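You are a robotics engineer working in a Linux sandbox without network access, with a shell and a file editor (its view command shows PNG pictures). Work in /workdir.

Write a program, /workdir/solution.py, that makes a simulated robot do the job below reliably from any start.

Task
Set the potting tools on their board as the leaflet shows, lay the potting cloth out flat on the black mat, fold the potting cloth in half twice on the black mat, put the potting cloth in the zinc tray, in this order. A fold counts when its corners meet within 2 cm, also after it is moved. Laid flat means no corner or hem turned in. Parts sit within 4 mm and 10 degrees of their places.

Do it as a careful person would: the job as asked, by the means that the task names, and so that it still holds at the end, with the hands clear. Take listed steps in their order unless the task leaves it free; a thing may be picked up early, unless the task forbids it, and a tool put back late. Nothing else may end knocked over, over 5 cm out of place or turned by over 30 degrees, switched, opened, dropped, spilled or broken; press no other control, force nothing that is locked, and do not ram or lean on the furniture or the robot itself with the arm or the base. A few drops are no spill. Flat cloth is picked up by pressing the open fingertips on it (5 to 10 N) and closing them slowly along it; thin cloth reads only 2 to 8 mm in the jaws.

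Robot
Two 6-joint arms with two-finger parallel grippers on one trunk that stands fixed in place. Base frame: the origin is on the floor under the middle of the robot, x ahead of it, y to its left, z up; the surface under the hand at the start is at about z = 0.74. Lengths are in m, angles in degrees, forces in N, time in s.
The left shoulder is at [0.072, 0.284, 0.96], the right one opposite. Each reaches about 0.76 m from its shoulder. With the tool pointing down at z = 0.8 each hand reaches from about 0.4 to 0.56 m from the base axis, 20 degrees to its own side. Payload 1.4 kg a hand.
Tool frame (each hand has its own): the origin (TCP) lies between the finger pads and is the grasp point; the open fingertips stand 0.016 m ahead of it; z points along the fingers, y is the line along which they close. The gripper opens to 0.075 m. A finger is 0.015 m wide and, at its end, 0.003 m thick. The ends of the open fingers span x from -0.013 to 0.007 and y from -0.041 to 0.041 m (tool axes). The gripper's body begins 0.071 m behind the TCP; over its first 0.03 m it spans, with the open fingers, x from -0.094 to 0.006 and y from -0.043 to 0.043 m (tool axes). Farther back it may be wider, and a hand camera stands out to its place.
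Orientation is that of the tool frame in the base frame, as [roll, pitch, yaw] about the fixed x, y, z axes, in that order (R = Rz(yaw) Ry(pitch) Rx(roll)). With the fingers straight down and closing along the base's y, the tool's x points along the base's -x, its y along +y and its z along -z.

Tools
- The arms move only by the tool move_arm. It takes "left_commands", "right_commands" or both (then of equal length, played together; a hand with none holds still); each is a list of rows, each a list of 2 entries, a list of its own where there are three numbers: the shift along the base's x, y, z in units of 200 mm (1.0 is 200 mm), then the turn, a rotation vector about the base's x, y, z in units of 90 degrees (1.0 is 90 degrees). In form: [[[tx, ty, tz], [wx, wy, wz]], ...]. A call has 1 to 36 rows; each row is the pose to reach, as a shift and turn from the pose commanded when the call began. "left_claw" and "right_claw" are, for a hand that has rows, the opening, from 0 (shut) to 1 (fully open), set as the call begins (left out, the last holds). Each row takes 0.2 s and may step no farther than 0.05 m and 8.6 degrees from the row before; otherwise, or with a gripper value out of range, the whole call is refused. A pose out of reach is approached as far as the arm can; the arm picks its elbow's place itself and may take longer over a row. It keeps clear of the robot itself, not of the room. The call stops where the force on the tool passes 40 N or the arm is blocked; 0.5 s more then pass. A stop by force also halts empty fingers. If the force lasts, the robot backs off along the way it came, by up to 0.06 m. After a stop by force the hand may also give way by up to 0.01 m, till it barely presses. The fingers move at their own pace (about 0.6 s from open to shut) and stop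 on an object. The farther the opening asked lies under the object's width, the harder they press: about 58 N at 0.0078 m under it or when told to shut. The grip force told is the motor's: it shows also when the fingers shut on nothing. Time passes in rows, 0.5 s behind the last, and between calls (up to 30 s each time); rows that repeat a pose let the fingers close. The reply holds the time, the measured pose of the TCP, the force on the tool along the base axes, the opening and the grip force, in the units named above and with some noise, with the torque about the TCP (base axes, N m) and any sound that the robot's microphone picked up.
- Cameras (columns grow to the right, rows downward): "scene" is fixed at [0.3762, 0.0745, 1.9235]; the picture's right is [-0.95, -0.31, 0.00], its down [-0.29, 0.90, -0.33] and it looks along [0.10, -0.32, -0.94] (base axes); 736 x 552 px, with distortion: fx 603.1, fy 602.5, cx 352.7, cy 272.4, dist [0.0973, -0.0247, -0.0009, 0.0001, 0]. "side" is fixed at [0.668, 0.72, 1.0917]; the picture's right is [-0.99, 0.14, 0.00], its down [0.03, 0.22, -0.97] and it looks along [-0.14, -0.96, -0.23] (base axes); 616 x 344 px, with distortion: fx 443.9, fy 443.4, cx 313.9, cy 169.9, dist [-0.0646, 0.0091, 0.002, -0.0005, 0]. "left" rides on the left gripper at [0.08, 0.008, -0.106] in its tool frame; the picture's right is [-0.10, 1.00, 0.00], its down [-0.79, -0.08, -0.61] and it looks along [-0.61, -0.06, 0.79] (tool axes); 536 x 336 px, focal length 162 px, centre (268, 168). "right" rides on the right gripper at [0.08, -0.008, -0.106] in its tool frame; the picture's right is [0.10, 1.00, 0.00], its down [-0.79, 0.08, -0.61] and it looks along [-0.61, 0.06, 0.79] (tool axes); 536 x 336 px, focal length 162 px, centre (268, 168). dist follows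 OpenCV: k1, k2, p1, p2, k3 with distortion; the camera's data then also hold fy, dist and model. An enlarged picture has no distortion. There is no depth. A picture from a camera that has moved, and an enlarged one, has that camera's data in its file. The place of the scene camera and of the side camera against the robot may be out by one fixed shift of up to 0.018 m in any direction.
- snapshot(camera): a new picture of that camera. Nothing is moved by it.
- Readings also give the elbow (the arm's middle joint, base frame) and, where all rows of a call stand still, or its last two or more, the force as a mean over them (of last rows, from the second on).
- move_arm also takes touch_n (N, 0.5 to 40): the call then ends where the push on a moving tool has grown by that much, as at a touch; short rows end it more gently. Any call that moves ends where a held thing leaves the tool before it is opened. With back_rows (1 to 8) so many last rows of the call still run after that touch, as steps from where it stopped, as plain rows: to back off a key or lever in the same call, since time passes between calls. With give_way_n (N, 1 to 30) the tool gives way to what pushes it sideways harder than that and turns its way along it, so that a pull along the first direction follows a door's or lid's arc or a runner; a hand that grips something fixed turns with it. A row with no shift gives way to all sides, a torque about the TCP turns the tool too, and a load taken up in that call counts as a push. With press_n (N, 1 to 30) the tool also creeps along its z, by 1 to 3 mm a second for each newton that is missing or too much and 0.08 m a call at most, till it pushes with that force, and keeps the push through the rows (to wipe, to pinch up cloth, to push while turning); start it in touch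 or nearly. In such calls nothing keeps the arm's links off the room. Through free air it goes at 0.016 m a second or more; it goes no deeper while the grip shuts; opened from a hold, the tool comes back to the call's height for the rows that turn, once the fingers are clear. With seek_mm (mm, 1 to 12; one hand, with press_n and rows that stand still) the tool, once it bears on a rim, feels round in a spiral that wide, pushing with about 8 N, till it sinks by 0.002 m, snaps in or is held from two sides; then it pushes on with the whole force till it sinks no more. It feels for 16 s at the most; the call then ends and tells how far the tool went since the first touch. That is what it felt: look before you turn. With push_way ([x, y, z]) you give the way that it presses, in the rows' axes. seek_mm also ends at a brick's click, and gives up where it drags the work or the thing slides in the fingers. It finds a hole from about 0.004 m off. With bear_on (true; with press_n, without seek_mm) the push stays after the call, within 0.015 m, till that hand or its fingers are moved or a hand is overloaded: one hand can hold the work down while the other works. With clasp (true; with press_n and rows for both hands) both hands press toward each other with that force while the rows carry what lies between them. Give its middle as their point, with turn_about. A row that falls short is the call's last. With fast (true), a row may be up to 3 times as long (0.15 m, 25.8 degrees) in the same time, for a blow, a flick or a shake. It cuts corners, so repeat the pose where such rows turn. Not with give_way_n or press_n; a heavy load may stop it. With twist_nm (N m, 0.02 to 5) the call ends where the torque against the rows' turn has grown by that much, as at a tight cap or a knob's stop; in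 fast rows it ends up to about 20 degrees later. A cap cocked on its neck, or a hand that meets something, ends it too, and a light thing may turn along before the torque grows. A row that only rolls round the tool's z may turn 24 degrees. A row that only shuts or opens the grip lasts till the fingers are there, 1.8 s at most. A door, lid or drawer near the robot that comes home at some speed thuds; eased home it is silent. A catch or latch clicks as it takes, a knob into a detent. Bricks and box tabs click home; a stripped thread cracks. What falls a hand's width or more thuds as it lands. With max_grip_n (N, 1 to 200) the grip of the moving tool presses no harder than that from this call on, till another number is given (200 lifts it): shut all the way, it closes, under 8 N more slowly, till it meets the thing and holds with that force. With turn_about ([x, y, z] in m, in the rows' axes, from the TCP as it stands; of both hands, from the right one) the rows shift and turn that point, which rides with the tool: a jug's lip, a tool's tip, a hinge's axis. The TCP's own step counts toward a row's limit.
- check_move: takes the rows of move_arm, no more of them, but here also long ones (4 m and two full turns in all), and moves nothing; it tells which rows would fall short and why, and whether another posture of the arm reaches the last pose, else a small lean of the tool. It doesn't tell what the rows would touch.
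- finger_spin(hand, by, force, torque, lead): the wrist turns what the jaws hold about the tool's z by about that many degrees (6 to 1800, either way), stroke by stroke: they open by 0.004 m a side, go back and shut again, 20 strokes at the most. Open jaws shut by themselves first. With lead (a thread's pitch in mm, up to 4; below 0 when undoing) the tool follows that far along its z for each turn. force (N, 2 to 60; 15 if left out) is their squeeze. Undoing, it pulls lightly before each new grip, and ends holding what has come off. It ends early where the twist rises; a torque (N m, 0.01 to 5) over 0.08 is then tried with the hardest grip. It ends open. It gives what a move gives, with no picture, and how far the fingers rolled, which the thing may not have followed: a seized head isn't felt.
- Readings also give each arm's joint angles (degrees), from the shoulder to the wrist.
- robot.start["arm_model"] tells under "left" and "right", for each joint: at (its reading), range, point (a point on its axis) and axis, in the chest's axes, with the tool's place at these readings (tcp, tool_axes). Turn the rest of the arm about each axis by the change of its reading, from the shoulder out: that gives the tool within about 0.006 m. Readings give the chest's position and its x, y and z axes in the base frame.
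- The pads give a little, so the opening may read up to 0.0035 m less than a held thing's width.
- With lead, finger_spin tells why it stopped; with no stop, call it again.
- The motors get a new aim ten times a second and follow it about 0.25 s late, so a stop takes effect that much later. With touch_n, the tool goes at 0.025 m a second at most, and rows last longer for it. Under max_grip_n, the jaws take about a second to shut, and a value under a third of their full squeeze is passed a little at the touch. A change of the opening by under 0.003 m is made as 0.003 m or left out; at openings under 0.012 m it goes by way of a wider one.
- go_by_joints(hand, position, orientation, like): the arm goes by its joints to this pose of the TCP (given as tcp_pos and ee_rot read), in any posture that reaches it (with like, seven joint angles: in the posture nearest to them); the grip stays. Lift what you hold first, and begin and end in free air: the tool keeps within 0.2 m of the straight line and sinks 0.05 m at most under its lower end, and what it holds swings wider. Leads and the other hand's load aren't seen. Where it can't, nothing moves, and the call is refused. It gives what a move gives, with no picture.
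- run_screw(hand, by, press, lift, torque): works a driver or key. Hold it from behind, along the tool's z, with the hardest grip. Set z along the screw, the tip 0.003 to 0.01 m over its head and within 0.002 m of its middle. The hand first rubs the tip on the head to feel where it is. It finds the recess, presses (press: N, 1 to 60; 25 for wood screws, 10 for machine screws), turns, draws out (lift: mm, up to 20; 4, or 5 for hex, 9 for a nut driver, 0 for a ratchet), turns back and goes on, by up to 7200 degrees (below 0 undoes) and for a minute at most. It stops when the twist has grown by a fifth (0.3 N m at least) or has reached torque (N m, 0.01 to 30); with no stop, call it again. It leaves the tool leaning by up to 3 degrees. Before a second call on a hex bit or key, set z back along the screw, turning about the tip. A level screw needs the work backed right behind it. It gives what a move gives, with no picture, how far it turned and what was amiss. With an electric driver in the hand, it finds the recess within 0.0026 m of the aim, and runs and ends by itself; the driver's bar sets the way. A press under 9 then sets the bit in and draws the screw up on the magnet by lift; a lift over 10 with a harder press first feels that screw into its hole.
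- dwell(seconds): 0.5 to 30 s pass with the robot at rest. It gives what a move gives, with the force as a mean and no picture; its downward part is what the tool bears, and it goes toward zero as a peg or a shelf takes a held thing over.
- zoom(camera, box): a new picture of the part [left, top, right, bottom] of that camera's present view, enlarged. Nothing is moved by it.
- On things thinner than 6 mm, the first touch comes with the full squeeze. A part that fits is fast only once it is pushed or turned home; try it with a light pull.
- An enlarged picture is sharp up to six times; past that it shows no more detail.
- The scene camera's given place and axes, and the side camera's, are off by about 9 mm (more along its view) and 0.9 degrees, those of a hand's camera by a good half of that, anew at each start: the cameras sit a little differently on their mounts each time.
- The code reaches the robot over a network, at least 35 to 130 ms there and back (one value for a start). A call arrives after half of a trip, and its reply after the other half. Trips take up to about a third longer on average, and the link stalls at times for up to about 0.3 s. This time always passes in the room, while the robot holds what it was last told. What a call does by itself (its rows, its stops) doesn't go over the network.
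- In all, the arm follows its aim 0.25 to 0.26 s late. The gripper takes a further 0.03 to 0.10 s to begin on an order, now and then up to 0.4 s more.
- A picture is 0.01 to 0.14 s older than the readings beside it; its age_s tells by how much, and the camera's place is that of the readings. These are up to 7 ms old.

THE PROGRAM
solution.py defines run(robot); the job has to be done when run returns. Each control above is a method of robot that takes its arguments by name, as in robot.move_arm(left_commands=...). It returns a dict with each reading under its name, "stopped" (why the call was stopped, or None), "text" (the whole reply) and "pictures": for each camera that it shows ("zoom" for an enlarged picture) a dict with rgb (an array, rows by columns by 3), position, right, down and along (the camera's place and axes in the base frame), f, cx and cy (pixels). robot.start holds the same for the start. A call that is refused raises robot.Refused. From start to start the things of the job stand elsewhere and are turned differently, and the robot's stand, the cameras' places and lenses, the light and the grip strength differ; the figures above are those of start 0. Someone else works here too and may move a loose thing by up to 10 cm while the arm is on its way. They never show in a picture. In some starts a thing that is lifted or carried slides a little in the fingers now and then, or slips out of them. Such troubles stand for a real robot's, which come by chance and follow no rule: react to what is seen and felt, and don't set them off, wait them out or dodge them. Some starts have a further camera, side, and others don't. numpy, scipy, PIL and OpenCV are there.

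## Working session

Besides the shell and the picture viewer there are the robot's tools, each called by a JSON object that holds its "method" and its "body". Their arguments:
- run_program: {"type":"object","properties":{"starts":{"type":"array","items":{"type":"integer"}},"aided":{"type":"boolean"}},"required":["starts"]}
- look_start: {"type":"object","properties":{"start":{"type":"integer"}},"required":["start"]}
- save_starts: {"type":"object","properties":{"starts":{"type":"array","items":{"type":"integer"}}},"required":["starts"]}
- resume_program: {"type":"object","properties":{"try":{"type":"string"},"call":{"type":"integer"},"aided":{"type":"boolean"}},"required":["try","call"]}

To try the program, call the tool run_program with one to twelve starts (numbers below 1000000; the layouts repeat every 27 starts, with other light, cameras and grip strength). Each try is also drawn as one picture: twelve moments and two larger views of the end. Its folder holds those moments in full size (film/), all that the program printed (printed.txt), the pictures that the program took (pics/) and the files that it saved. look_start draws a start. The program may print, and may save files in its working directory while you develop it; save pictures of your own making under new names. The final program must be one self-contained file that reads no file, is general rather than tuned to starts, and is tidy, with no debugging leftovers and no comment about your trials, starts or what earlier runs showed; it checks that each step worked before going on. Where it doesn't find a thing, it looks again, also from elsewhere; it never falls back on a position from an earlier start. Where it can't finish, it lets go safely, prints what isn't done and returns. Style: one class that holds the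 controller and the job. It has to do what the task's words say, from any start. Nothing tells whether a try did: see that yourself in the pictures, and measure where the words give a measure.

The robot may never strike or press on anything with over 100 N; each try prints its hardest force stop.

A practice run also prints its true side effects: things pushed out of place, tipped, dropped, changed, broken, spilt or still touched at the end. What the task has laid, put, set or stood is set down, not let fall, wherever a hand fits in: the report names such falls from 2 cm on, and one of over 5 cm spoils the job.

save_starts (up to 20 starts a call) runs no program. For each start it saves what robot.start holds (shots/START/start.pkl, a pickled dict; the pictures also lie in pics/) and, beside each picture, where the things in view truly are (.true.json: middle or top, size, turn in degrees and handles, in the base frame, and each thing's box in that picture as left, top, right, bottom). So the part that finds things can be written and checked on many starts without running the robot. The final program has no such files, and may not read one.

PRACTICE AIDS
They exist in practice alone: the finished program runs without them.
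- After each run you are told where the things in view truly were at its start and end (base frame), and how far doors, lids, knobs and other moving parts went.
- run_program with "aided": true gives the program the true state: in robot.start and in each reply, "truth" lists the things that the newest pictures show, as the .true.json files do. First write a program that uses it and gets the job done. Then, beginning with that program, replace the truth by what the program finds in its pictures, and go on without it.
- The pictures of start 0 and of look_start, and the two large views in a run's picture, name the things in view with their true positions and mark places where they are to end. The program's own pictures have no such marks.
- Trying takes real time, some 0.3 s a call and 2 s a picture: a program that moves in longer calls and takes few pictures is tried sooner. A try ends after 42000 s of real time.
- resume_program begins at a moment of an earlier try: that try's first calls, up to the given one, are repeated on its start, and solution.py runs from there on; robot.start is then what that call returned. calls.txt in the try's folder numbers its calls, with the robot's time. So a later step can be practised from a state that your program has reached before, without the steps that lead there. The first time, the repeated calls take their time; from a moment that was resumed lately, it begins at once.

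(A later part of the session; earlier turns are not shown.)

```bash
cd /workdir; cat src/d_space.py src/g_arms.py
```

```text
# ---------------------------------------------------------------- free space

def solid(T, half, radius=0.0):
    """A box with this pose and half size, grown sideways by a radius; with no width it is a cylinder."""
    return NS(T=T, half=np.asarray(half, float), radius=radius)


def distance_to(s, points):
    d = np.abs((points - s.T[:3, 3]) @ s.T[:3, :3]) - s.half
    x, y, z = d[..., 0], d[..., 1], d[..., 2]
    side = np.hypot(np.maximum(x, 0), np.maximum(y, 0)) + np.minimum(np.maximum(x, y), 0) - s.radius
    return np.hypot(np.maximum(side, 0), np.maximum(z, 0)) + np.minimum(np.maximum(side, z), 0)


def hand_balls(gap):
    """Balls (x, y, z, radius) that fill out a gripper with this opening, its wrist and its camera, in the tool frame."""
    balls = []
    for s, (z, back, thick) in itertools.product((1, -1), FINGER):
        r = thick / 2
        xs = np.linspace(back + r, 0.007 - r, math.ceil((0.007 - back) / max(0.012, thick)) + 1)
        balls += [(x, s * (gap / 2 + r), z - r * (z > 0.01), r) for x in xs]
    balls += [(x, y, -0.073, 0.014) for x in np.linspace(-0.083, -0.005, 4) for y in np.linspace(-0.033, 0.033, 4)]
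    balls += [(-0.044, 0, z, 0.033) for z in (-0.1, -0.13)] + [(-0.088, 0, -0.1, 0.02), (*WRIST_IN_TOOL, 0.052)]
    return np.array(balls + [(x, 0, -0.12, 0.013) for x in (0.0, 0.025, 0.05, 0.07)] + [(0.093, 0, -0.117, 0.024)])


def arm_balls(hand, q):
    """Centres (... x n x 3) and radii of balls along the upper arm, the forearm and the wrist link."""
    joints = arm_joints(hand, q)
    centres = [joints[..., i, :] * (1 - s) + joints[..., i + 1, :] * s
               for i, s in ((0, 0.4), (0, 0.7), (1, 0), (1, 0.2), (1, 0.4), (1, 0.6), (1, 0.8), (2, 0), (2, 0.5))]
    return np.stack(centres, -2), np.array([0.04, 0.04, 0.055, 0.055, 0.05, 0.045, 0.045, 0.045, 0.045])


def placed(T, points):
    """The points under each of the poses (m x n x 3)."""
    return points @ np.swapaxes(T[..., :3, :3], -1, -2) + T[..., None, :3, 3]


def least_distance(solids, centres, radii):
    """For each of m sets of balls, the least distance to any of the solids."""
    least = np.full(len(centres), 0.2)
    middle = centres.mean(1)
    size = np.linalg.norm(centres - middle[:, None], axis=2).max(1) + radii.max()
    for s in solids:
        near = distance_to(s, middle) - size < least
        if near.any():
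            least[near] = np.minimum(least[near], (distance_to(s, centres[near]) - radii).min(1))
    return least


# Tool axes for an arm that points along x: every roll, with leans outward and to either side.
STANCES = np.array([turn([side, 0, 0]) @ hand_axes(yaw, lean, 0.0) for yaw in np.radians(np.arange(-112, 113, 14))
                    for lean in np.radians(np.arange(-24, 101, 8)) for side in np.radians([-22, 0, 22])])
NEAR_TURNS = np.array([turn([side, 0, 0]) @ turn([0, lean, 0]) for lean in np.radians(np.arange(-48, 49, 6))
                       for side in np.radians([-12, 0, 12])])


def tip_poses(R, points):
    """Tool poses with these axes that put the fingertips at the points."""
    T = np.tile(np.eye(4), (len(R), 1, 1))
    T[:, :3, :3], T[:, :3, 3] = R, points - R @ FINGERTIP
    return T


def waypoints(corners, spacing):
    """The polylines of one or two hands (hands x corners x 3) cut up in step, and each cut's place among the corners."""
    corners = np.asarray(corners, float)
    parts, places = [], []
    for i in range(corners.shape[1] - 1):
        count = math.ceil(np.linalg.norm(corners[:, i + 1] - corners[:, i], axis=1).max() / spacing + 1e-6)
        s = (np.arange(count) + 1) / count
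        parts.append(corners[:, i, None] * (1 - s[:, None]) + corners[:, i + 1, None] * s[:, None])
        places.append(i + s)
    return np.concatenate(parts, 1), np.concatenate(places)


def arms_crossing(places):
    """A rough cost for hands at these places (n x 2 for each) that stand in the way of each other's arm."""
    cost = 0.0
    for h in HANDS:
        arm, other = places[h] - SHOULDER[h][:2], places[OTHER[h]] - SHOULDER[h][:2]
        aside = SIDE[h] * (arm[:, 1] * other[:, 0] - arm[:, 0] * other[:, 1]) / np.linalg.norm(arm, axis=1)
        cost = cost + 25 * np.maximum(0.15 - aside, 0) * ((arm * (other - arm)).sum(1) < 0)
    return cost


class PottingJob:
    """Drives the two arms through the whole job."""

    def __init__(self, robot):
        self.robot = robot
        self.reading = robot.start
        self.errors = {h: np.zeros(len(ERROR_SPREAD)) for h in HANDS}
        self.band = {h: FRICTION_BAND.copy() for h in HANDS}
        self.aim = {h: self.motor_angles(h) for h in HANDS}
        self.sense = {h: np.zeros(6) for h in HANDS}
        self.aim_lost = dict.fromkeys(HANDS, True)
        self.lags = {h: [] for h in HANDS}
        self.gains = {name: colour_gain(p["rgb"]) for name, p in robot.start["pictures"].items()}
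        self.scene, self.scene_pose = camera_of(robot.start["pictures"]["scene"]), None
        self.mat = self.board = self.tray = None
        self.backdrop = self.mat_tone = None
        self.dev_things = {}

    # ------------------------------------------------------------ moving

    def motor_angles(self, hand):
        return solve_arm(hand, read_pose(self.reading, hand))[0]

    def where(self, hand):
        return true_pose(hand, self.errors[hand], self.motor_angles(hand), self.sense[hand])

    def gap(self, hand):
        return self.reading[hand + "_finger_gap"]

    def angles_for(self, hand, T):
        """Motor angles that put the tool at these true poses, backlash aside, and their slack."""
        q, slack = solve_arm(hand, pose(p=-self.errors[hand][16:19]) @ T)
        q = q - joint_errors(self.errors[hand], q, 0.0)
        return q, np.minimum(slack + 0.07 * (slack > 0), np.minimum(q - JOINT_LOW, JOINT_HIGH - q).min(-1))

    def aims_along(self, hand, path):
        """Motor aims that lead each joint along a path through its friction band and backlash."""
        anchor, sense = self.motor_angles(hand), self.sense[hand].copy()
        play = self.errors[hand][6:12]
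        lag = self.aim[hand] - anchor
        anchor = anchor + play * sense
        aims, senses = [], []
        for q in path:
            moving = np.abs(q - anchor) > 0.0015
            way = np.sign(q - anchor)
            band = self.band[hand] * friction_load(q)
            stuck = np.clip(lag * way, band, 1.6 * band) if len(path) == 1 else band
            lag, sense, anchor = np.where(moving, way * stuck, lag), np.where(moving, way, sense), np.where(moving, q, anchor)
            aims.append(np.clip(anchor - play * sense + lag, JOINT_LOW, JOINT_HIGH))
            senses.append(sense)
        return aims, senses

    def regain_aim(self, hand):
        """Aims the motors where they stand: a stop or a pressing move leaves their aim unknown."""
        self.aim[hand], self.aim_lost[hand] = self.motor_angles(hand), False
        try:
            self.reading = self.robot.go_by_joints(hand=hand, position=self.reading[hand + "_tcp_pos"], like=self.reading[hand + "_joint angles"],
                                                   orientation=self.reading[hand + "_ee_rot"])
        except self.robot.Refused:
            self.aim_lost[hand] = True

    def next_rows(self, goals, stretch):
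        """Takes as many motor aims off the list as make one call; gives the rows and the last aims."""
        last = {h: self.aim[h] for h in goals[0]}
        origins = {h: tool_pose(h, q) for h, q in last.items()}
        rows, before = {h: [] for h in last}, {h: np.zeros((2, 3)) for h in last}
        for _ in range(36):
            for parts in itertools.count(1):
                aims = {h: q + (goals[0][h] - q) / parts for h, q in last.items()}
                row = {h: pose_change(origins[h], tool_pose(h, q)) for h, q in aims.items()}
                if all((np.linalg.norm(row[h] - before[h], axis=1) <= stretch * ROW_LIMITS).all() for h in last):
                    break
            last, before = aims, row
            for h in last:
                rows[h].append((row[h] / ROW_UNITS[:, None]).tolist())
            if parts == 1:
                goals.pop(0)
            if not goals or max(norm(r[1]) for r in row.values()) > 2.4:
                break
        return rows, last

    def play(self, paths, claws=None, still=1, free=False, **options):
        """Runs joint paths of one or both hands together; returns why it was stopped, or None."""
        for h in paths:
            if self.aim_lost[h] and "press_n" not in options:
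                self.regain_aim(h)
        plans = {h: self.aims_along(h, p) for h, p in paths.items()}
        goals = [{h: plans[h][0][min(i, len(p) - 1)] for h, p in paths.items()} for i in range(max(map(len, paths.values())) + still)]
        start, stopped = {h: self.motor_angles(h) for h in paths}, None
        while goals and not stopped:
            rows, aims = self.next_rows(goals, 3 if options.get("fast") else 1)
            call = {h + "_commands": r for h, r in rows.items()}
            call.update({h + "_claw": float(np.clip(gap / FULL_GAP, 0, 1)) for h, gap in (claws or {}).items()})
            self.reading, claws = self.robot.move_arm(**call, **options), None
            self.aim.update(aims)
            stopped = self.reading["stopped"]
        for h in paths:
            q, sense = self.motor_angles(h), plans[h][1][-1]
            self.aim_lost[h] = bool(stopped or "press_n" in options or self.aim_lost[h])
            moved = np.abs(q - start[h]) > 0.003
            self.sense[h] = np.where(moved, np.sign(q - start[h]) if stopped else sense, self.sense[h])
            if free and not self.aim_lost[h]:
                self.lags[h].append((self.aim[h] - q, ((q - start[h]) * sense > 0.02) * sense * friction_load(q)))
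        return stopped

    def line(self, hand, goal, step=0.04, start=None):
        """Joint path of a straight move, one entry for each 0.2 s."""
        start = self.where(hand) if start is None else start
        count = math.ceil(max(norm(goal[:3, 3] - start[:3, 3]) / step, norm(turn_of(inverse(start) @ goal)) / 0.13, 1e-9))
        return list(self.angles_for(hand, np.array([blend(start, goal, (i + 1) / count) for i in range(count)]))[0])

    def swing(self, hand, goal, start=None):
        """Joint path with all joints turning evenly to these motor angles."""
        start = self.motor_angles(hand) if start is None else start
        poses = [tool_pose(hand, start + (goal - start) * s) for s in np.linspace(0, 1, 9)]
        steps = [inverse(A) @ B for A, B in zip(poses, poses[1:])]
        count = math.ceil(8 * max(max(norm(S[:3, 3]) / 0.045, norm(turn_of(S)) / 0.136) for S in steps) + 1e-9)
        return [start + (goal - start) * (i + 1) / count for i in range(count)]

    def settle(self, hand, goal, within=0.0012, tries=4):
        """Nudges the tool until it rests at a pose; returns the distance left."""
        for _ in range(tries):
            now = self.where(hand)
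            if norm(goal[:3, 3] - now[:3, 3]) < within and norm(turn_of(inverse(now) @ goal)) < 0.012:
                break
            if self.play({hand: [self.angles_for(hand, goal)[0]]}):
                break
        return norm(goal[:3, 3] - self.where(hand)[:3, 3])

    def set_jaws(self, hand, gap, rows=3, **options):
        return self.play({hand: [self.motor_angles(hand) + self.errors[hand][6:12] * self.sense[hand]]}, {hand: gap}, rows - 1, **options)

    # ------------------------------------------------------------ looking

    def picture(self, name, box=None):
        """A developed picture with the camera at its best known pose and the robot blanked out."""
        if box is None:
            cam = camera_of(self.robot.snapshot(camera=name)["pictures"][name])
            if self.gains.get(name) is None:
                self.gains[name] = colour_gain(cam.rgb)
        else:
            cam = camera_of(self.robot.zoom(camera=name, box=[int(round(b)) for b in box])["pictures"]["zoom"])
        if name in HANDS:
            cam.angles, cam.sense = solve_arm(name, cam.T @ inverse(MOUNT[name]))[0], self.sense[name].copy()
            cam.T = true_pose(name, self.errors[name], cam.angles, cam.sense) @ true_mount(name, self.errors[name])
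        elif self.scene_pose is not None:
            cam.T = self.scene_pose
        gain = self.gains[name]
        return cover(develop(cam, np.ones(3) if gain is None else gain), self.robot_mask(cam, name))

    def robot_mask(self, cam, name):
        mask = np.zeros(cam.rgb.shape[:2], np.uint8)
        paint_hull(mask, cam, box_corners(*PLATFORM))
        for hand in HANDS:
            T = cam.T @ inverse(true_mount(hand, self.errors[hand])) if hand == name else self.where(hand)
            for block in hand_blocks(self.gap(hand)):
                paint_hull(mask, cam, apply(T, block))
            if hand != name:
                joints = np.vstack([SHOULDER[hand] - 0.08 * UP, arm_joints(hand, self.motor_angles(hand))])
                for a, b in zip(joints, joints[1:]):
                    paint_hull(mask, cam, np.vstack([box_corners(a, 0.035), box_corners(b, 0.035)]))
        return cv2.dilate(mask, np.ones((5, 5), np.uint8))

    def survey(self):
        """Finds mat, board and tray in the scene camera and fits that camera's pose to them."""
        cam = self.picture("scene")
        mat, board = find_mat(cam)[0], find_board(cam)[0]

        def views(v):
            c, b = moved_camera(cam, nudged(cam.T, v)), slid(board, v[9:])
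            return [(c, slid(mat, v[6:9]), MAT_EDGES, None), (c, b, lambda: board_edges(c, b), None)]

        fit = fit_outlines(views, [0.015] * 3 + [0.012] * 3 + [0.02, 0.02, 0.05] * 2, (8, 5, 3, 2))
        self.scene_pose, self.mat, self.board = nudged(cam.T, fit.v), slid(mat, fit.v[6:9]), slid(board, fit.v[9:])
        self.tray = find_tray(moved_camera(cam, self.scene_pose))[0]
        return fit

    def sight_landmarks(self, cam, spread, reaches):
        """Fits a hand camera's pose to the mat and the board."""
        def views(v):
            c = moved_camera(cam, nudged(cam.T, v))
            return [(c, self.mat, MAT_EDGES, None), (c, self.board, lambda: board_edges(c, self.board), None)]

        return fit_outlines(views, np.repeat(spread, 3), reaches)

    def calibration_poses(self, hand, count):
        """Well spread postures, high over the table, from which the hand camera sees the mat's edges."""
        rng = np.random.default_rng(0)
        rim = apply(self.mat, MAT_EDGES[0].points[::6])
        options = []
        for _ in range(1500):
            p = np.r_[self.mat[:2, 3] + rng.uniform(-0.42, 0.42, 2), rng.uniform(0.94, 1.02)]
            out = heading(p - SHOULDER[hand])
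            T = pose(hand_axes(out + rng.uniform(-1.6, 1.6), rng.uniform(0, 0.7), out + rng.uniform(-1.2, 1.2)), p)
            q, slack = solve_arm(hand, T)
            if slack < 0.1 or p[0] < 0.27 or SIDE[hand] * p[1] < -0.2 or abs(out) > 1.3 or not self.clear_of_leaflet(p, 0.14):
                continue
            v = apply(inverse(T @ MOUNT[hand]), rim)
            n = v[:, :2] / np.maximum(v[:, 2:], 1e-3)
            seen = (np.abs(n[:, 0]) < 1.6) & (np.abs(n[:, 1]) < 1.0) & ((n[:, 1] < -0.1) | (np.abs(n[:, 0]) > 0.8))
            options.append((seen.mean(), q))
        options = np.array([q for _, q in sorted(options, key=lambda o: -o[0])[:max(3 * count, len(options) // 2)]])
        chosen, scale = [options[0]], np.array([1.5, 1.5, 1.0, 1.0, 1.5, 0.6])
        while len(chosen) < count:
            chosen.append(options[np.min([np.linalg.norm((options - c) * scale, axis=1) for c in chosen], 0).argmax()])
        route = [min(chosen, key=lambda q: q[0])]
        while len(route) < count:
            route.append(min((q for q in chosen if not any(q is r for r in route)), key=lambda q: np.abs(q - route[-1]).max()))
        return route

    def clear_of_leaflet(self, p, margin):
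        return True if self.board is None else (apply(inverse(self.table_frame()), p)[0] < 0.27 - margin + 0.05)

    def table_frame(self):
        """The mat's pose turned so that its x points from the robot toward the back of the table."""
        across = unit(self.board[:2, 3] - self.tray[:2, 3])
        yaw = heading(self.mat[:, 0])
        yaw += round(wrap(heading(across) - math.pi / 2 - yaw) / (math.pi / 2)) * math.pi / 2
        return flat_pose(*self.mat[:3, 3], yaw)

    def fit_arms(self, sightings):
        """Fits both arms' errors and the place of the surveyed table to the hand cameras' poses."""
        size = len(ERROR_SPREAD)
        spread = np.r_[ERROR_SPREAD, ERROR_SPREAD, 0.025, 0.025, 0.02]
        noise = np.diag([0.004 ** 2] * 3 + [0.001 ** 2] * 3)
        whiten = [np.linalg.inv(np.linalg.cholesky(s.covariance + noise)) for s in sightings]

        def table_move(v):
            return slid(self.mat, v[-3:]) @ inverse(self.mat)

        def misses(w):
            v, out = w * spread, [w]
            move = table_move(v) @ inverse(self.mat @ inverse(self.mat))
            for s, W in zip(sightings, whiten):
                errors = v[:size] if s.hand == "left" else v[size:2 * size]
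                model = true_pose(s.hand, errors, s.angles, s.sense) @ true_mount(s.hand, errors)
                seen = move @ self.mat @ s.from_mat
                miss = W @ np.r_[turn_of(model[:3, :3] @ seen[:3, :3].T), model[:3, 3] - seen[:3, 3]]
                out.append(miss / (1 + miss @ miss / 40) ** 0.35)
            return np.concatenate(out)

        start = np.r_[self.errors["left"], self.errors["right"], 0, 0, 0] / spread
        result = optimize.least_squares(misses, start, method="lm", xtol=1e-4, ftol=1e-4)
        v = result.x * spread
        move = table_move(v)
        self.errors = {"left": v[:size], "right": v[size:2 * size]}
        self.scene_pose, self.mat, self.board, self.tray = (move @ T for T in (self.scene_pose, self.mat, self.board, self.tray))
        return np.linalg.norm(result.fun[len(spread):].reshape(-1, 6), axis=1)

    def learn_friction(self, hand):
        lag, drive = (np.array(x) for x in zip(*self.lags[hand]))
        self.band[hand] = ((lag * drive).sum(0) + FRICTION_BAND) / ((drive ** 2).sum(0) + 1)

    def calibrate(self):
        """Each hand looks at the table from several postures; that gives its arm's errors and the scene camera's."""
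        sightings = []
        for hand in HANDS:
            views = []
            for q in self.calibration_poses(hand, 9):
                self.play({hand: self.swing(hand, q)}, still=2, free=True)
                views.append(self.picture(hand))
            self.park([hand])
            gains = [g for g in (colour_gain(cam.rgb) for cam in views) if g is not None]
            self.gains[hand] = np.median(gains, 0)
            for cam in views:
                cover(develop(cam, self.gains[hand]), cam.covered)
                fit = self.sight_landmarks(cam, (0.06, 0.02), (30, 20, 12, 7, 4, 2))
                sightings.append(NS(hand=hand, angles=cam.angles, sense=cam.sense, covariance=fit.covariance, fit=fit, cam=cam,
                                    from_mat=inverse(self.mat) @ nudged(cam.T, fit.v)))
        self.sightings = sightings
        misses = self.fit_arms(sightings)
        for hand in HANDS:
            self.learn_friction(hand)
        return misses
```

```bash
cd /workdir; cat src/h_plan.py exp/devhead.py mk.sh fm.py dev.py mock.py
```

```text
    # ------------------------------------------------------------ keeping clear

    def solids(self, skip=()):
        found = {"platform": [solid(pose(p=PLATFORM[0]), PLATFORM[1])]}
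        found["table"] = [solid(pose(p=[0, 0, TABLE_Z - 0.1]), (3, 3, 0.1))]
        found.update(self.furniture())
        return [s for name, parts in found.items() if name not in skip for s in parts]

    def furniture(self):
        F = self.table_frame()
        found = {"board": [solid(shifted(self.board, -UP * 0.02), (*BOARD_HALF, 0.02))],
                 "tray": [solid(self.tray, (*TRAY_HALF, TRAY_RIM))],
                 "leaflet": [solid(F @ pose(turn([0, 0.55, 0]), [0.38, 0.335, 0.1]), (0.06, 0.25, 0.17))],
                 "wall": [solid(F @ pose(p=[0.97, 0, 0]), (0.5, 3, 3))]}
        found.update(self.dev_things)
        return found

    def clearance(self, hand, T, q, gap, skip=(), load=None):
        """Least distance of an arm, at true tool poses T with angles q, from the things round it and the other arm."""
        balls = hand_balls(gap) if load is None else np.vstack([hand_balls(gap), load])
        centres, solids = placed(T, balls[:, :3]), self.solids(skip)
        links, link_radii = arm_balls(hand, q)
        least = np.minimum(least_distance(solids, centres, balls[:, 3]), least_distance(solids, links, link_radii))
        if OTHER[hand] not in skip:
            other = OTHER[hand]
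            theirs = hand_balls(self.gap(other))[::3]
            others, other_radii = arm_balls(other, self.motor_angles(other))
            others = np.vstack([others, apply(self.where(other), theirs[:, :3]), SHOULDER[other], SHOULDER[other] - 0.06 * UP])
            other_radii = np.r_[other_radii, theirs[:, 3] + 0.01, 0.06, 0.06]
            mine, radii = np.concatenate([centres[:, ::3], links], 1), np.r_[balls[::3, 3] + 0.01, link_radii]
            for centre, radius in zip(others, other_radii):
                least = np.minimum(least, (np.linalg.norm(mine - centre, axis=2) - radii).min(1) - radius)
        foot = solid(pose(p=SHOULDER[hand] - 0.05 * UP), (0, 0, 0.1), 0.055)
        return np.minimum(least, least_distance([foot], centres, balls[:, 3]))

    def pose_quality(self, hand, T, gap, skip=(), load=None):
        """Joint slack and clearance for true tool poses; poses out of reach get no clearance."""
        q, slack = self.angles_for(hand, T)
        room, ok = np.full(len(T), -1.0), slack > 0.02
        if ok.any():
            room[ok] = self.clearance(hand, T[ok], q[ok], gap, skip, load)
        return slack, room

    def way_to(self, hand, goal, gap=0.0, load=None, skip=()):
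        """Joint path to these motor angles, by way of a raised posture where the direct way is not clear."""
        start, width = self.motor_angles(hand), max(gap, self.gap(hand))

        def room(route):
            q = np.concatenate([np.linspace(a, b, int(np.abs(b - a).max() / 0.04) + 2) for a, b in zip(route, route[1:])])
            T = np.array([true_pose(hand, self.errors[hand], x, 0.0) for x in q])
            clear = self.clearance(hand, T, q, width, skip, load)
            from_start, to_goal = (np.linalg.norm(T[:, :3, 3] - T[i, :3, 3], axis=1) for i in (0, -1))
            wanted = np.minimum(0.03, np.minimum(clear[0] - 0.004 + 0.1 * from_start, clear[-1] - 0.004 + 0.1 * to_goal))
            return (clear - wanted).min()

        def raised(q, by):
            return np.clip(q - by * np.array([0, 1.0, 0.2, -0.8, 0, 0]), JOINT_LOW + 0.05, JOINT_HIGH - 0.05)

        def folded(q):
            return np.r_[q[0], PARKED[1:4] - [0.25, 0, 0.25], PARKED[4], q[5]]

        routes = [[start, goal]] + [[start, raised((start + goal) / 2, by), goal] for by in (0.2, 0.45)]
        routes += [[start, raised(start, by), raised(goal, by), goal] for by in (0.2, 0.45)]
        routes += [[start, raised(start, 0.25), folded(start), folded(goal), raised(goal, 0.25), goal]]
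        route = next((r for r in routes if room(r) >= 0), None) or max(routes, key=room)
        return [q for a, b in zip(route, route[1:]) for q in self.swing(hand, b, a)]

    def travel(self, hand, T, gap=None, load=None, skip=(), **options):
        """Takes an arm clear of everything to a tool pose, setting its opening on the way."""
        path = self.way_to(hand, self.angles_for(hand, T)[0], gap or 0.0, load, skip)
        return self.play({hand: path}, None if gap is None else {hand: gap}, free=True, **options)

    def park(self, hands=HANDS):
        """Folds arms out to their sides, clear of the table and of the scene camera's view."""
        hands = [h for h in hands if np.abs(self.motor_angles(h) - PARKED).max() > 0.1]
        if hands:
            self.play({h: self.way_to(h, PARKED) if self.mat is not None else self.swing(h, PARKED) for h in hands}, free=True)

    def arms_apart(self, poses, gap=0.01):
        """Least distance between the two arms at these tool poses (n x 4 x 4 for each)."""
        balls, sets = hand_balls(gap)[::2], []
        for h in HANDS:
            links, radii = arm_balls(h, self.angles_for(h, poses[h])[0])
            sets.append(np.concatenate([placed(poses[h], balls[:, :3]), links], 1))
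        radii, (a, b) = np.r_[balls[:, 3] + 0.004, radii], sets
        squares = (a ** 2).sum(2)[:, :, None] + (b ** 2).sum(2)[:, None] - 2 * a @ b.transpose(0, 2, 1)
        return (np.sqrt(np.maximum(squares, 0)) - radii[:, None] - radii).min((1, 2))

    def tip(self, hand):
        return apply(self.where(hand), FINGERTIP)

    def plan_carry(self, hand, points, start, wishes, strict=0.7, gap=0.01):
        """Tool poses, near the wished axes, that lead the fingertips from a start pose through points; and their cost."""
        last = self.angles_for(hand, start)[0][None]
        body = hand_balls(gap)
        body = body[body[:, 2] < -0.005]
        totals, layers = np.zeros(1), []
        for p, wish in zip(points, wishes):
            T = tip_poses(np.concatenate([wish @ NEAR_TURNS, turn([0, 0, heading(p - SHOULDER[hand])]) @ STANCES]), p)
            q, slack = self.angles_for(hand, T)
            cost = strict * (1 - T[:, :3, 1] @ wish[:, 1]) + 0.7 * (1 - T[:, :3, 2] @ wish[:, 2]) + 3 * np.maximum(0.2 - slack, 0)
            best = np.argsort(cost + 100 * (slack < 0.04))[:min(250, (slack >= 0.04).sum())]
            if not len(best):
                return None, math.inf
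            T, q = T[best], q[best]
            room = self.clearance(hand, T, q, gap, skip=("table", OTHER[hand]))
            room = np.minimum(room, (placed(T, body[:, :3])[..., 2] - body[:, 3]).min(1) - MAT_Z + 0.018)
            cost = cost[best] + 60 * np.maximum(0.028 - room, 0) + 50 * (room < 0.008)
            steps = totals + 3 * (((q[:, None] - last) * [1, 1, 1, 1, 1, 0.6]) ** 2).sum(2)
            layers.append((T, steps.argmin(1)))
            totals, last = steps.min(1) + cost, q
        k, poses = totals.argmin(), []
        for T, back in layers[::-1]:
            poses.insert(0, T[k])
            k = back[k]
        return poses, float(totals.min())

    def follow(self, plans, step=0.03, **options):
        """Leads one or both hands through their poses in step with each other."""
        last, paths = {h: self.where(h) for h in plans}, {h: [] for h in plans}
        for goals in zip(*plans.values()):
            goals = dict(zip(plans, goals))
            count = max(len(self.line(h, goals[h], step, last[h])) for h in plans)
            for h in plans:
                between = [blend(last[h], goals[h], (i + 1) / count) for i in range(count)]
                tips = np.linspace(apply(last[h], FINGERTIP), apply(goals[h], FINGERTIP), count + 1)[1:]
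                paths[h] += list(self.angles_for(h, tip_poses(np.array(between)[:, :3, :3], tips))[0])
            last = goals
        return self.play(paths, **{"free": True, **options})

    def plan_routes(self, starts, routes, axes=None, strict=0.7):
        """Plans the fingertips' polylines from start poses; axes are the wished tool axes at their corners."""
        plans, total = {}, 0.0
        points, at = waypoints([[apply(starts[h], FINGERTIP), *routes[h]] for h in routes], 0.06)
        for h, p in zip(routes, points):
            marks = [pose(R) for R in [starts[h][:3, :3], *(axes[h] if axes else [starts[h][:3, :3]] * len(routes[h]))]]
            wishes = [blend(marks[math.ceil(s) - 1], marks[math.ceil(s)], s - math.ceil(s) + 1)[:3, :3] for s in at]
            plans[h], cost = self.plan_carry(h, p, starts[h], wishes, strict)
            total += cost
        if len(plans) == 2 and total < 50:
            total += 50 * (self.arms_apart({h: np.array(plans[h]) for h in HANDS}).min() < 0.01)
        return plans, total

    def carry(self, routes, axes=None, step=0.03, strict=0.7, **options):
        """Leads the fingertips of one or both hands along polylines; returns False if there is no clear way."""
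        plans, cost = self.plan_routes({h: self.where(h) for h in routes}, routes, axes, strict)
        if cost < 50:
            self.follow(plans, step, **options)
        return cost < 50


import pickle, time, glob, os
from PIL import Image
np.set_printoptions(precision=3, suppress=True, linewidth=200)
LOG = open('dev.txt', 'w')
def log(*a):
    print(*a, file=LOG); LOG.flush()
def slim(cam):
    return {k: v for k, v in vars(cam).items() if k not in ('image', 'tones', 'maps')}
def things(r):
    return {t['name']: t for t in r['truth']}
class Counted:
    def __init__(s, robot):
        s._r = robot; s.start = robot.start; s.Refused = robot.Refused; s.n = 0; s.real = {}; s.truth = {t['name']: t for t in robot.start.get('truth', [])}
    def __getattr__(s, k):
        f = getattr(s._r, k)
        def g(**a):
            s.n += 1
            t0 = time.time(); r = f(**a); key = k + ('P' if 'press_n' in a else ''); s.real[key] = s.real.get(key, 0) + time.time() - t0
            if r.get('truth'): s.truth.update({t['name']: t for t in r['truth']})
            if r.get('stopped'): log('   [stop]', s.n, r['stopped'][:70])
            return r
        return g
def ck_key(r): return 'ck_%.1f_%.3f_%.3f' % (r['clock'], r['left_tcp_pos'][0], r['right_tcp_pos'][1])
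def checkpoint(j, name=''):
    j.reading = j.robot.dwell(seconds=0.5)
    d = {k: v for k, v in vars(j).items() if k not in ('robot', 'reading', 'sightings')}
    d['_n'] = j.robot.n; d['_pos'] = (j.reading['clock'], j.reading['left_tcp_pos'], j.reading['right_tcp_pos'])
    pickle.dump(d, open('ck_%d.pkl' % j.robot.n, 'wb')); log('CHECKPOINT', name, 'call', j.robot.n, 'clock', j.reading['clock'])
def restore(robot):
    r = robot.start; best = None
    for f in sorted(glob.glob('/workdir/runs/*/ck_*.pkl'))[::-1][:400]:
        d = pickle.load(open(f, 'rb')); c, l, rr = d['_pos']
        e = abs(c - r['clock']) * .01 + norm(np.subtract(l, r['left_tcp_pos'])) + norm(np.subtract(rr, r['right_tcp_pos']))
        if best is None or e < best[0]: best = (e, d, f)
        if e < 3e-4: break
    log('restored', best[2], best[0])
    j = PottingJob.__new__(PottingJob); vars(j).update(best[1]); j.robot = Counted(robot); j.robot.n = j._n; j.reading = r
    j.aim_lost=dict.fromkeys(HANDS,True)
    return j
def ortho_view(cam, T, half, res):
    xs = np.arange(-half, half, res) + res / 2
    X, Y = np.meshgrid(xs, xs[::-1]); return sample(cam.rgb, project(cam, apply(T, np.stack([X, Y, 0 * X], -1))))
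def box_round(cam, P, margin=8):
    u = project(cam, P); lo = u.min(0) - margin; hi = u.max(0) + margin; h, w = cam.rgb.shape[:2]
    return [max(0, lo[0]), max(0, lo[1]), min(w, hi[0]), min(h, hi[1])]
FRAMES = []
def frame(im, label=''):
    im = np.ascontiguousarray(im); cv2.putText(im, str(label), (4, 16), 0, .55, (255, 255, 0), 1)
    Image.fromarray(im).save('f_%03d.png' % len(FRAMES)); FRAMES.append(label)
#!/bin/bash
cd /workdir; cat src/[a-y]_*.py exp/devhead.py $(for n in "$@"; do echo exp/$n.py; done) > solution.py
import sys,glob,os
from tools_m import montage
d=sorted(glob.glob('/workdir/runs/*'));k=os.path.basename(d[-1])[:3] if len(sys.argv)<4 else sys.argv[3]
ds=[x for x in d if os.path.basename(x).startswith(k)]
cols=int(sys.argv[1]) if len(sys.argv)>1 else 3; sc=float(sys.argv[2]) if len(sys.argv)>2 else .7
F=[];L=[]
for x in ds:
    print('==',x[14:]);print(open(x+'/dev.txt').read()[-(9000//len(ds)):])
    f=sorted(glob.glob(x+'/f_*.png'));F+=f;L+=['\n\n'+x[18:]]*len(f)
print(len(F),'frames')
if F: montage(F,'/workdir/tmp/m.png',cols,sc,L)
import json,glob,sys,os,pickle
from PIL import Image
_src=''.join(open(f).read() for f in sorted(glob.glob('/workdir/src/[a-y]_*.py')));open('/workdir/tmp/_all.py','w').write(_src);exec(compile(_src,'/workdir/tmp/_all.py','exec'))
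from tr import *
from tools_m import montage
np.set_printoptions(precision=4,suppress=True,linewidth=160)
def load(png):
    d=json.load(open(png[:-4]+'.json')); d['rgb']=np.array(Image.open(png).convert('RGB')); return camera_of(d)
def save(name,im): Image.fromarray(np.asarray(im).astype(np.uint8)).save(name)
def ortho(cam,T,x0,x1,y0,y1,res):
    xs=np.arange(x0,x1,res)+res/2; ys=np.arange(y1,y0,-res)-res/2
    X,Y=np.meshgrid(xs,ys); return sample(cam.rgb,project(cam,apply(T,np.stack([X,Y,0*X],-1))))

def last(n=1):
    d=sorted(glob.glob('/workdir/runs/*'));k=sorted(set(os.path.basename(x)[:3] for x in d))[-n]
    return [x for x in d if os.path.basename(x).startswith(k)]
def cam_from(d,gain=None):
    c=NS(**d);develop(c,colour_gain(c.rgb) if gain is None else gain)
    return cover(c,d['covered']) if 'covered' in d else c
def dots(im,px,col=(0,255,255),r=0):
    for u in np.reshape(px,(-1,2)): cv2.circle(im,tuple(np.clip(np.round(u),-9999,9999).astype(int).tolist()),r,col,-1)
def draw_view(rgb,v,truth=None,text=True):
    im=np.ascontiguousarray(rgb[::-1]);H=im.shape[0]
    def px(p): q=(np.asarray(p)[:2]-v.origin)/PLAN_STEP;return int(q[0]),int(H-1-q[1])
    for c in v.corners:
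        col=(0,255,0) if c.own>.5 else (255,128,0) if c.own>.1 else (0,128,255)
        for s in c.sides: cv2.line(im,px(c.tip),px(c.tip+.03*s),col,1)
        if text: cv2.putText(im,'%.1f s%.2f %d%d a%d'%(c.own,c.stripes,*c.insets,np.degrees(c.angle)),px(c.tip+[-.05,.006]),0,.42,col if c.own>.1 else (120,220,255),1)
    if truth is not None:
        for k,p in enumerate(truth): cv2.circle(im,px(p),3,(255,0,255),-1)
    return im
# kinematic stand-in for the robot: catches crashes and infeasible plans offline
exec(open('/workdir/dev.py').read())
import time
def log(*a):
    if VERB: print(*a)
VERB=True
def dev_hang(j): pass
def dev_end(j): pass
def TT(t,z=None):
    c=t.get('centre',t.get('top'));return flat_pose(c[0],c[1],c[2] if z is None else z,math.radians(t['yaw']))
def layout(i):
    t={}
    for k in (i%27+27,i%27):
        if k<40: t.update(truth(k))
    for f in glob.glob('/workdir/tmp/truth_%d.pkl'%(i%27)): t={**pickle.load(open(f,'rb')),**t}
    return t
class Mock:
    class Refused(Exception): pass
    def __init__(s,i):
        s.start=start(i);s.cmd={h:read_pose(s.start,h) for h in HANDS};s.gap={h:.075 for h in HANDS};s.clock=0;s.tex=None;s.width=.002;s.maxspan=9;s.calls=0;s.stuck={};s.far=0
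    def read(s):
        r={'stopped':None,'clock':s.clock,'text':''};P={h:s.stuck.get(h,s.cmd[h]).copy() for h in HANDS}
        d=apply(P['left'],FINGERTIP)-apply(P['right'],FINGERTIP)
        if max(s.gap.values())<.005 and norm(d)>s.maxspan and P['left'][2,3]>1:
            for h in HANDS: P[h][:3,3]-=SIDE[h]*unit(d)*(norm(d)-s.maxspan)*.25
        for h in HANDS:
            r[h+'_tcp_pos']=P[h][:3,3].tolist();r[h+'_ee_rot']=Rotation.from_matrix(P[h][:3,:3]).as_euler('xyz',degrees=True).tolist();r[h+'_finger_gap']=s.gap[h];r[h+'_ft_force']=[0,0,0];r[h+'_grip_force']=0;r[h+'_joint angles']=[0]*7
        return r
    def move_arm(s,**k):
        s.calls+=1
        for h in HANDS:
            rows=k.get(h+'_commands')
            if rows is None: continue
            assert 1<=len(rows)<=36;A=s.cmd[h];last=A;m=3 if k.get('fast') else 1
            for t,w in rows:
                T=pose(turn(np.array(w)*math.pi/2)@A[:3,:3],A[:3,3]+np.array(t)*.2);S=inverse(last)@T
                assert norm(S[:3,3])<=.05*m and norm(turn_of(S))<=math.radians(8.6)*m,('row too long',norm(S[:3,3]),norm(turn_of(S)));last=T
                s.far+=solve_arm(h,T)[1]<-.05 and h not in s.stuck
            s.cmd[h]=last;n=len(rows)
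            if 'press_n' in k and h not in s.stuck:
                s.stuck[h]=last;s.cmd[h]=shifted(last,(k['press_n']+3)*give(h,solve_arm(h,last)[0])[1])
            elif 'press_n' not in k: s.stuck.pop(h,0)
            if h+'_claw' in k: s.gap[h]=max(s.width,k[h+'_claw']*.075)
        s.clock+=.2*n+.6;return s.read()
    def go_by_joints(s,hand,position,orientation,like=None):
        s.cmd[hand]=pose(Rotation.from_euler('xyz',orientation,degrees=True).as_matrix(),position);s.stuck.pop(hand,0);s.clock+=1;return s.read()
    def dwell(s,seconds): s.clock+=seconds;return s.read()
    def cam(s,name,box=None):
        p=dict(s.start['pictures'][name]);h,w=p['rgb'].shape[:2]
        if name in HANDS:
            T=s.cmd[name]@MOUNT[name];p.update(position=T[:3,3],right=T[:3,0],down=T[:3,1],along=T[:3,2])
        if box is not None:
            assert box[2]>box[0] and box[3]>box[1] and box[0]>=0 and box[1]>=0 and box[2]<=w and box[3]<=h,box
            k=min(736/(box[2]-box[0]),736/(box[3]-box[1]));w,h=int(k*(box[2]-box[0])),int(k*(box[3]-box[1]))
            p.update(f=p['f']*k,fy=p.get('fy',p['f'])*k,cx=(p['cx']-box[0])*k,cy=(p['cy']-box[1])*k,dist=None)
        c=camera_of(p);P=on_plane(c,np.stack(np.meshgrid(np.arange(w),np.arange(h)),-1),MAT_Z)
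        p['rgb']=sample(s.tex,(P[...,:2]-s.org)/.001);return p
    def snapshot(s,camera): return {'pictures':{camera:s.cam(camera)}}
    def zoom(s,camera,box): return {'pictures':{'zoom':s.cam(camera,box)}}
def mock_job(i):
    r=Mock(i);j=PottingJob(r);t=layout(i)
    j.band={h:np.zeros(6) for h in HANDS};j.calibrated=True;j.scene_pose=j.scene.T;j.gains={k:np.ones(3) for k in j.gains}
    j.park()
    j.mat=TT(t['black mat'],MAT_Z);j.board=TT(t['tool board'],BOARD_Z);j.tray=TT(t['zinc tray'],TRAY_Z)
    return j,t
def board_talls(j):
    return {n:[solid(j.board@pose(p=[x,y,h/2-.01]),(0,0,h/2),r)] for n,x,y,r,h in (('blower',.041,.136,.025,.112),('bottle',-.043,.136,.021,.126),('spool',.041,.066,.019,.05),('tub',-.043,.066,.025,.047))}
def paint(j,rgb=None,mask=None,shift=(0,0),yaw=0):
    r=j.robot;r.org=j.mat[:2,3]-.6;G=lift_to(plan_points(j.mat[:2,3],.6),MAT_Z);tex=np.zeros(G.shape,np.uint8);tex[:]=TABLE_GREEN
    tex[(np.abs(apply(inverse(j.mat),G)[...,:2])<MAT_HALF).all(2)]=(75,73,75)
    if rgb is not None:
        px=(apply(inverse(flat_pose(*(j.mat[:2,3]+shift),0,yaw)),G)[...,:2])/.001+len(rgb)/2
        m=sample(mask,px)>.5;tex[m]=sample(rgb,px)[m]
    r.tex=tex
def saved_cloth(f):
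    rgb=np.array(Image.open(f).convert('RGB'))[::-1].copy();c=NS(rgb=rgb);develop(c,colour_gain(rgb))
    unk=np.zeros((600,600),bool);unk[:,:62]=1
    unk|=cv2.dilate(cv2.morphologyEx(((c.tones[...,0]>.24)&(c.tones[...,2]<4.75)).astype(np.uint8),cv2.MORPH_OPEN,np.ones((25,25),np.uint8)),np.ones((9,9),np.uint8))>0
    return np.clip(c.image,0,255).astype(np.uint8),cloth_view(np.zeros(2),c.tones,unk).mask
```

```bash
cd /workdir; cat exp/g2.py t19.py; cat tr.py; python3 -c "
exec(open('dev.py').read())
t=truth(1)
for k,v in t.items(): print(k,v)
"
```

```text
def run(robot):
    j=restore(robot);j.robot.snapshot(camera='scene');tr=j.robot.truth;h='right';D=[]
    for name in ('air blower','squeeze bottle','sealed powder tub','twine spool'):
        c=np.array(tr[name]['centre']);a=heading(c-SHOULDER[h])
        T=pose(hand_axes(a,math.radians(52)),np.r_[c[:2]-.07*direction(a),.812]);j.travel(h,T,.075,still=4)
        z=j.zoom_on(h,box_corners(c,[.03,.03,tr[name]['size'][2]/2+.006]));D.append((name,slim(z),tr[name]))
    j.park([h]);h='left'
    for y in (.1,-.07):
        c=apply(j.board,[0,y,0]);a=heading(j.board[:,1])+math.pi
        R=hand_axes(heading(c-SHOULDER[h]),math.radians(-15));T=pose(R,c+[0,0,.2]);T=shifted(T,c+[0,0,.2]-(T@MOUNT[h])[:3,3]+np.r_[-.04*direction(heading(c-SHOULDER[h])),0])
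        j.travel(h,T,.075,still=4);D.append(('board',slim(j.zoom_on(h,apply(j.board,box_corners([0,y,0],[.095,.1,0])))),j.board))
    for h in HANDS:
        for g in (.075,.04,0):
            j.work_jaws([h],g);j.reading=j.robot.dwell(seconds=.5);D.append(('tips'+h,slim(j.picture(h,[188,90,348,190])),j.gap(h),j.errors[h]))
    pickle.dump(D,open('log.pkl','wb'))
exec(open('/workdir/dev.py').read())
D=pickle.load(open('runs/030_start1/log.pkl','rb'));ims=[]
for n,z,t in D[:4]:
    cam=NS(**z);c=np.array(t['centre']);c[2]=.744;d=unit((c-cam.T[:3,3])*[1,1,0]);T=pose(np.array([np.cross(d,UP),UP,-d]).T,c)
    im=np.ascontiguousarray(ortho(cam,T,-.04,.04,-.01,.14,.00018))
    for k in range(0,140,10):
        y=int((.14-k/1000)/.00018);cv2.line(im,(0,y),(30,y),(255,255,0));cv2.putText(im,str(k),(32,y+4),0,.4,(255,255,0))
        for x in range(-30,31,10): cv2.circle(im,(int((x+40)/.18),y),1,(0,255,255),-1)
    ims.append(im);print(n,cam.T[:3,3],norm((c-cam.T[:3,3])[:2]))
save('tmp/m.png',np.hstack(ims))
import json,pickle,glob,numpy as np
def truth(i):
    T={}
    for f in glob.glob(f'/workdir/shots/{i}/pics/*.true.json'):
        for t in json.load(open(f))['things']:
            if t['name'] not in T or 'scene' in f: T[t['name']]=t
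    return T
def start(i): return pickle.load(open(f'/workdir/shots/{i}/start.pkl','rb'))
tool board {'name': 'tool board', 'centre': [0.442, 0.427, 0.751], 'size': [0.184, 0.35, 0.02], 'yaw': -147.0, 'tilt': 0, 'foot_top_z': [0.74, 0.763], 'box': [74, 180, 249, 324]}
red mini spade {'name': 'red mini spade', 'centre': [0.462, -0.362, 0.753], 'size': [0.145, 0.022, 0.018], 'yaw': -13.0, 'tilt': 0, 'foot_top_z': [0.744, 0.762], 'box': [524, 262, 551, 325]}
yellow mini rake {'name': 'yellow mini rake', 'centre': [0.497, -0.204, 0.754], 'size': [0.143, 0.027, 0.021], 'yaw': -13.0, 'tilt': 0, 'foot_top_z': [0.744, 0.765], 'box': [450, 234, 481, 298]}
blue mini brush {'name': 'blue mini brush', 'centre': [0.448, -0.414, 0.753], 'size': [0.141, 0.022, 0.018], 'yaw': -13.0, 'tilt': 0, 'foot_top_z': [0.744, 0.762], 'box': [549, 272, 577, 335]}
purple mini dibber {'name': 'purple mini dibber', 'centre': [0.484, -0.256, 0.753], 'size': [0.142, 0.018, 0.018], 'yaw': -13.0, 'tilt': 0, 'foot_top_z': [0.744, 0.762], 'box': [474, 245, 500, 307]}
white mini fork {'name': 'white mini fork', 'centre': [0.474, -0.309, 0.753], 'size': [0.146, 0.018, 0.018], 'yaw': -13.0, 'tilt': 0, 'foot_top_z': [0.744, 0.762], 'box': [499, 252, 527, 316]}
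squeeze bottle {'name': 'squeeze bottle', 'centre': [0.593, -0.374, 0.807], 'size': [0.042, 0.042, 0.126], 'yaw': -103.0, 'tilt': 0, 'foot_top_z': [0.744, 0.87], 'box': [538, 216, 573, 245]}
air blower {'name': 'air blower', 'centre': [0.576, -0.446, 0.8], 'size': [0.049, 0.049, 0.112], 'yaw': -103.0, 'tilt': 0, 'foot_top_z': [0.744, 0.856], 'box': [573, 229, 600, 255]}
sealed powder tub {'name': 'sealed powder tub', 'centre': [0.609, -0.302, 0.767], 'size': [0.05, 0.05, 0.047], 'yaw': -103.0, 'tilt': 0, 'foot_top_z': [0.744, 0.791], 'box': [504, 206, 531, 235]}
twine spool {'name': 'twine spool', 'centre': [0.625, -0.23, 0.769], 'size': [0.038, 0.038, 0.05], 'yaw': -103.0, 'tilt': 0, 'foot_top_z': [0.744, 0.794], 'box': [473, 196, 496, 221]}
potting cloth {'name': 'potting cloth', 'centre': [0.44, 0.089, 0.764], 'corners': [[0.458, 0.184, 0.773], [0.339, 0.162, 0.743], [0.506, -0.05, 0.747], [0.554, 0.029, 0.743]], 'top_z': 0.805, 'own_corners': [[0.339, 0.162, 0.743], [0.428, 0.092, 0.743], [0.546, 0.012, 0.743], [0.366, 0.131, 0.77]], 'lies_open': 0.2, 'box': [281, 227, 394, 315]}
black mat {'name': 'black mat', 'top': [0.436, 0.1, 0.742], 'size': [0.45, 0.45], 'yaw': -90.0}
kit tray {'name': 'kit tray', 'top': [0.518, -0.319, 0.744], 'size': [0.314, 0.284], 'yaw': -103.0}
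zinc tray {'name': 'zinc tray', 'centre': [0.518, -0.319, 0.748], 'size': [0.32, 0.29, 0.016], 'yaw': -103.0, 'tilt': 0, 'foot_top_z': [0.74, 0.756], 'box': [428, 181, 612, 353]}
```

```bash
cd /workdir; cat > t20.py <<'E'
exec(open('dev.py').read())
L=pickle.load(open('runs/030_start1/log.pkl','rb'))
ims=[]
for e in L[4:6]:
    c=NS(**e[1]); B=e[2]
    im=ortho(c,B,-.1,.1,-.18,.18,.0004)
    ims.append(im)
save('tmp/m.png',np.hstack(ims))
ims=[NS(**e[1]).rgb for e in L[6:12]]
print([i.shape for i in ims],[e[2] for e in L[6:12]])
ims=[cv2.resize(i,None,fx=.6,fy=.6) for i in ims]
save('tmp/m2.png',np.vstack([np.hstack(ims[:3]),np.hstack(ims[3:])]))
E
python3 t20.py
```

```text
[(336, 536, 3), (336, 536, 3), (336, 536, 3), (336, 536, 3), (336, 536, 3), (336, 536, 3)] [0.075, 0.04, 0.0, 0.075, 0.04, 0.0]
```

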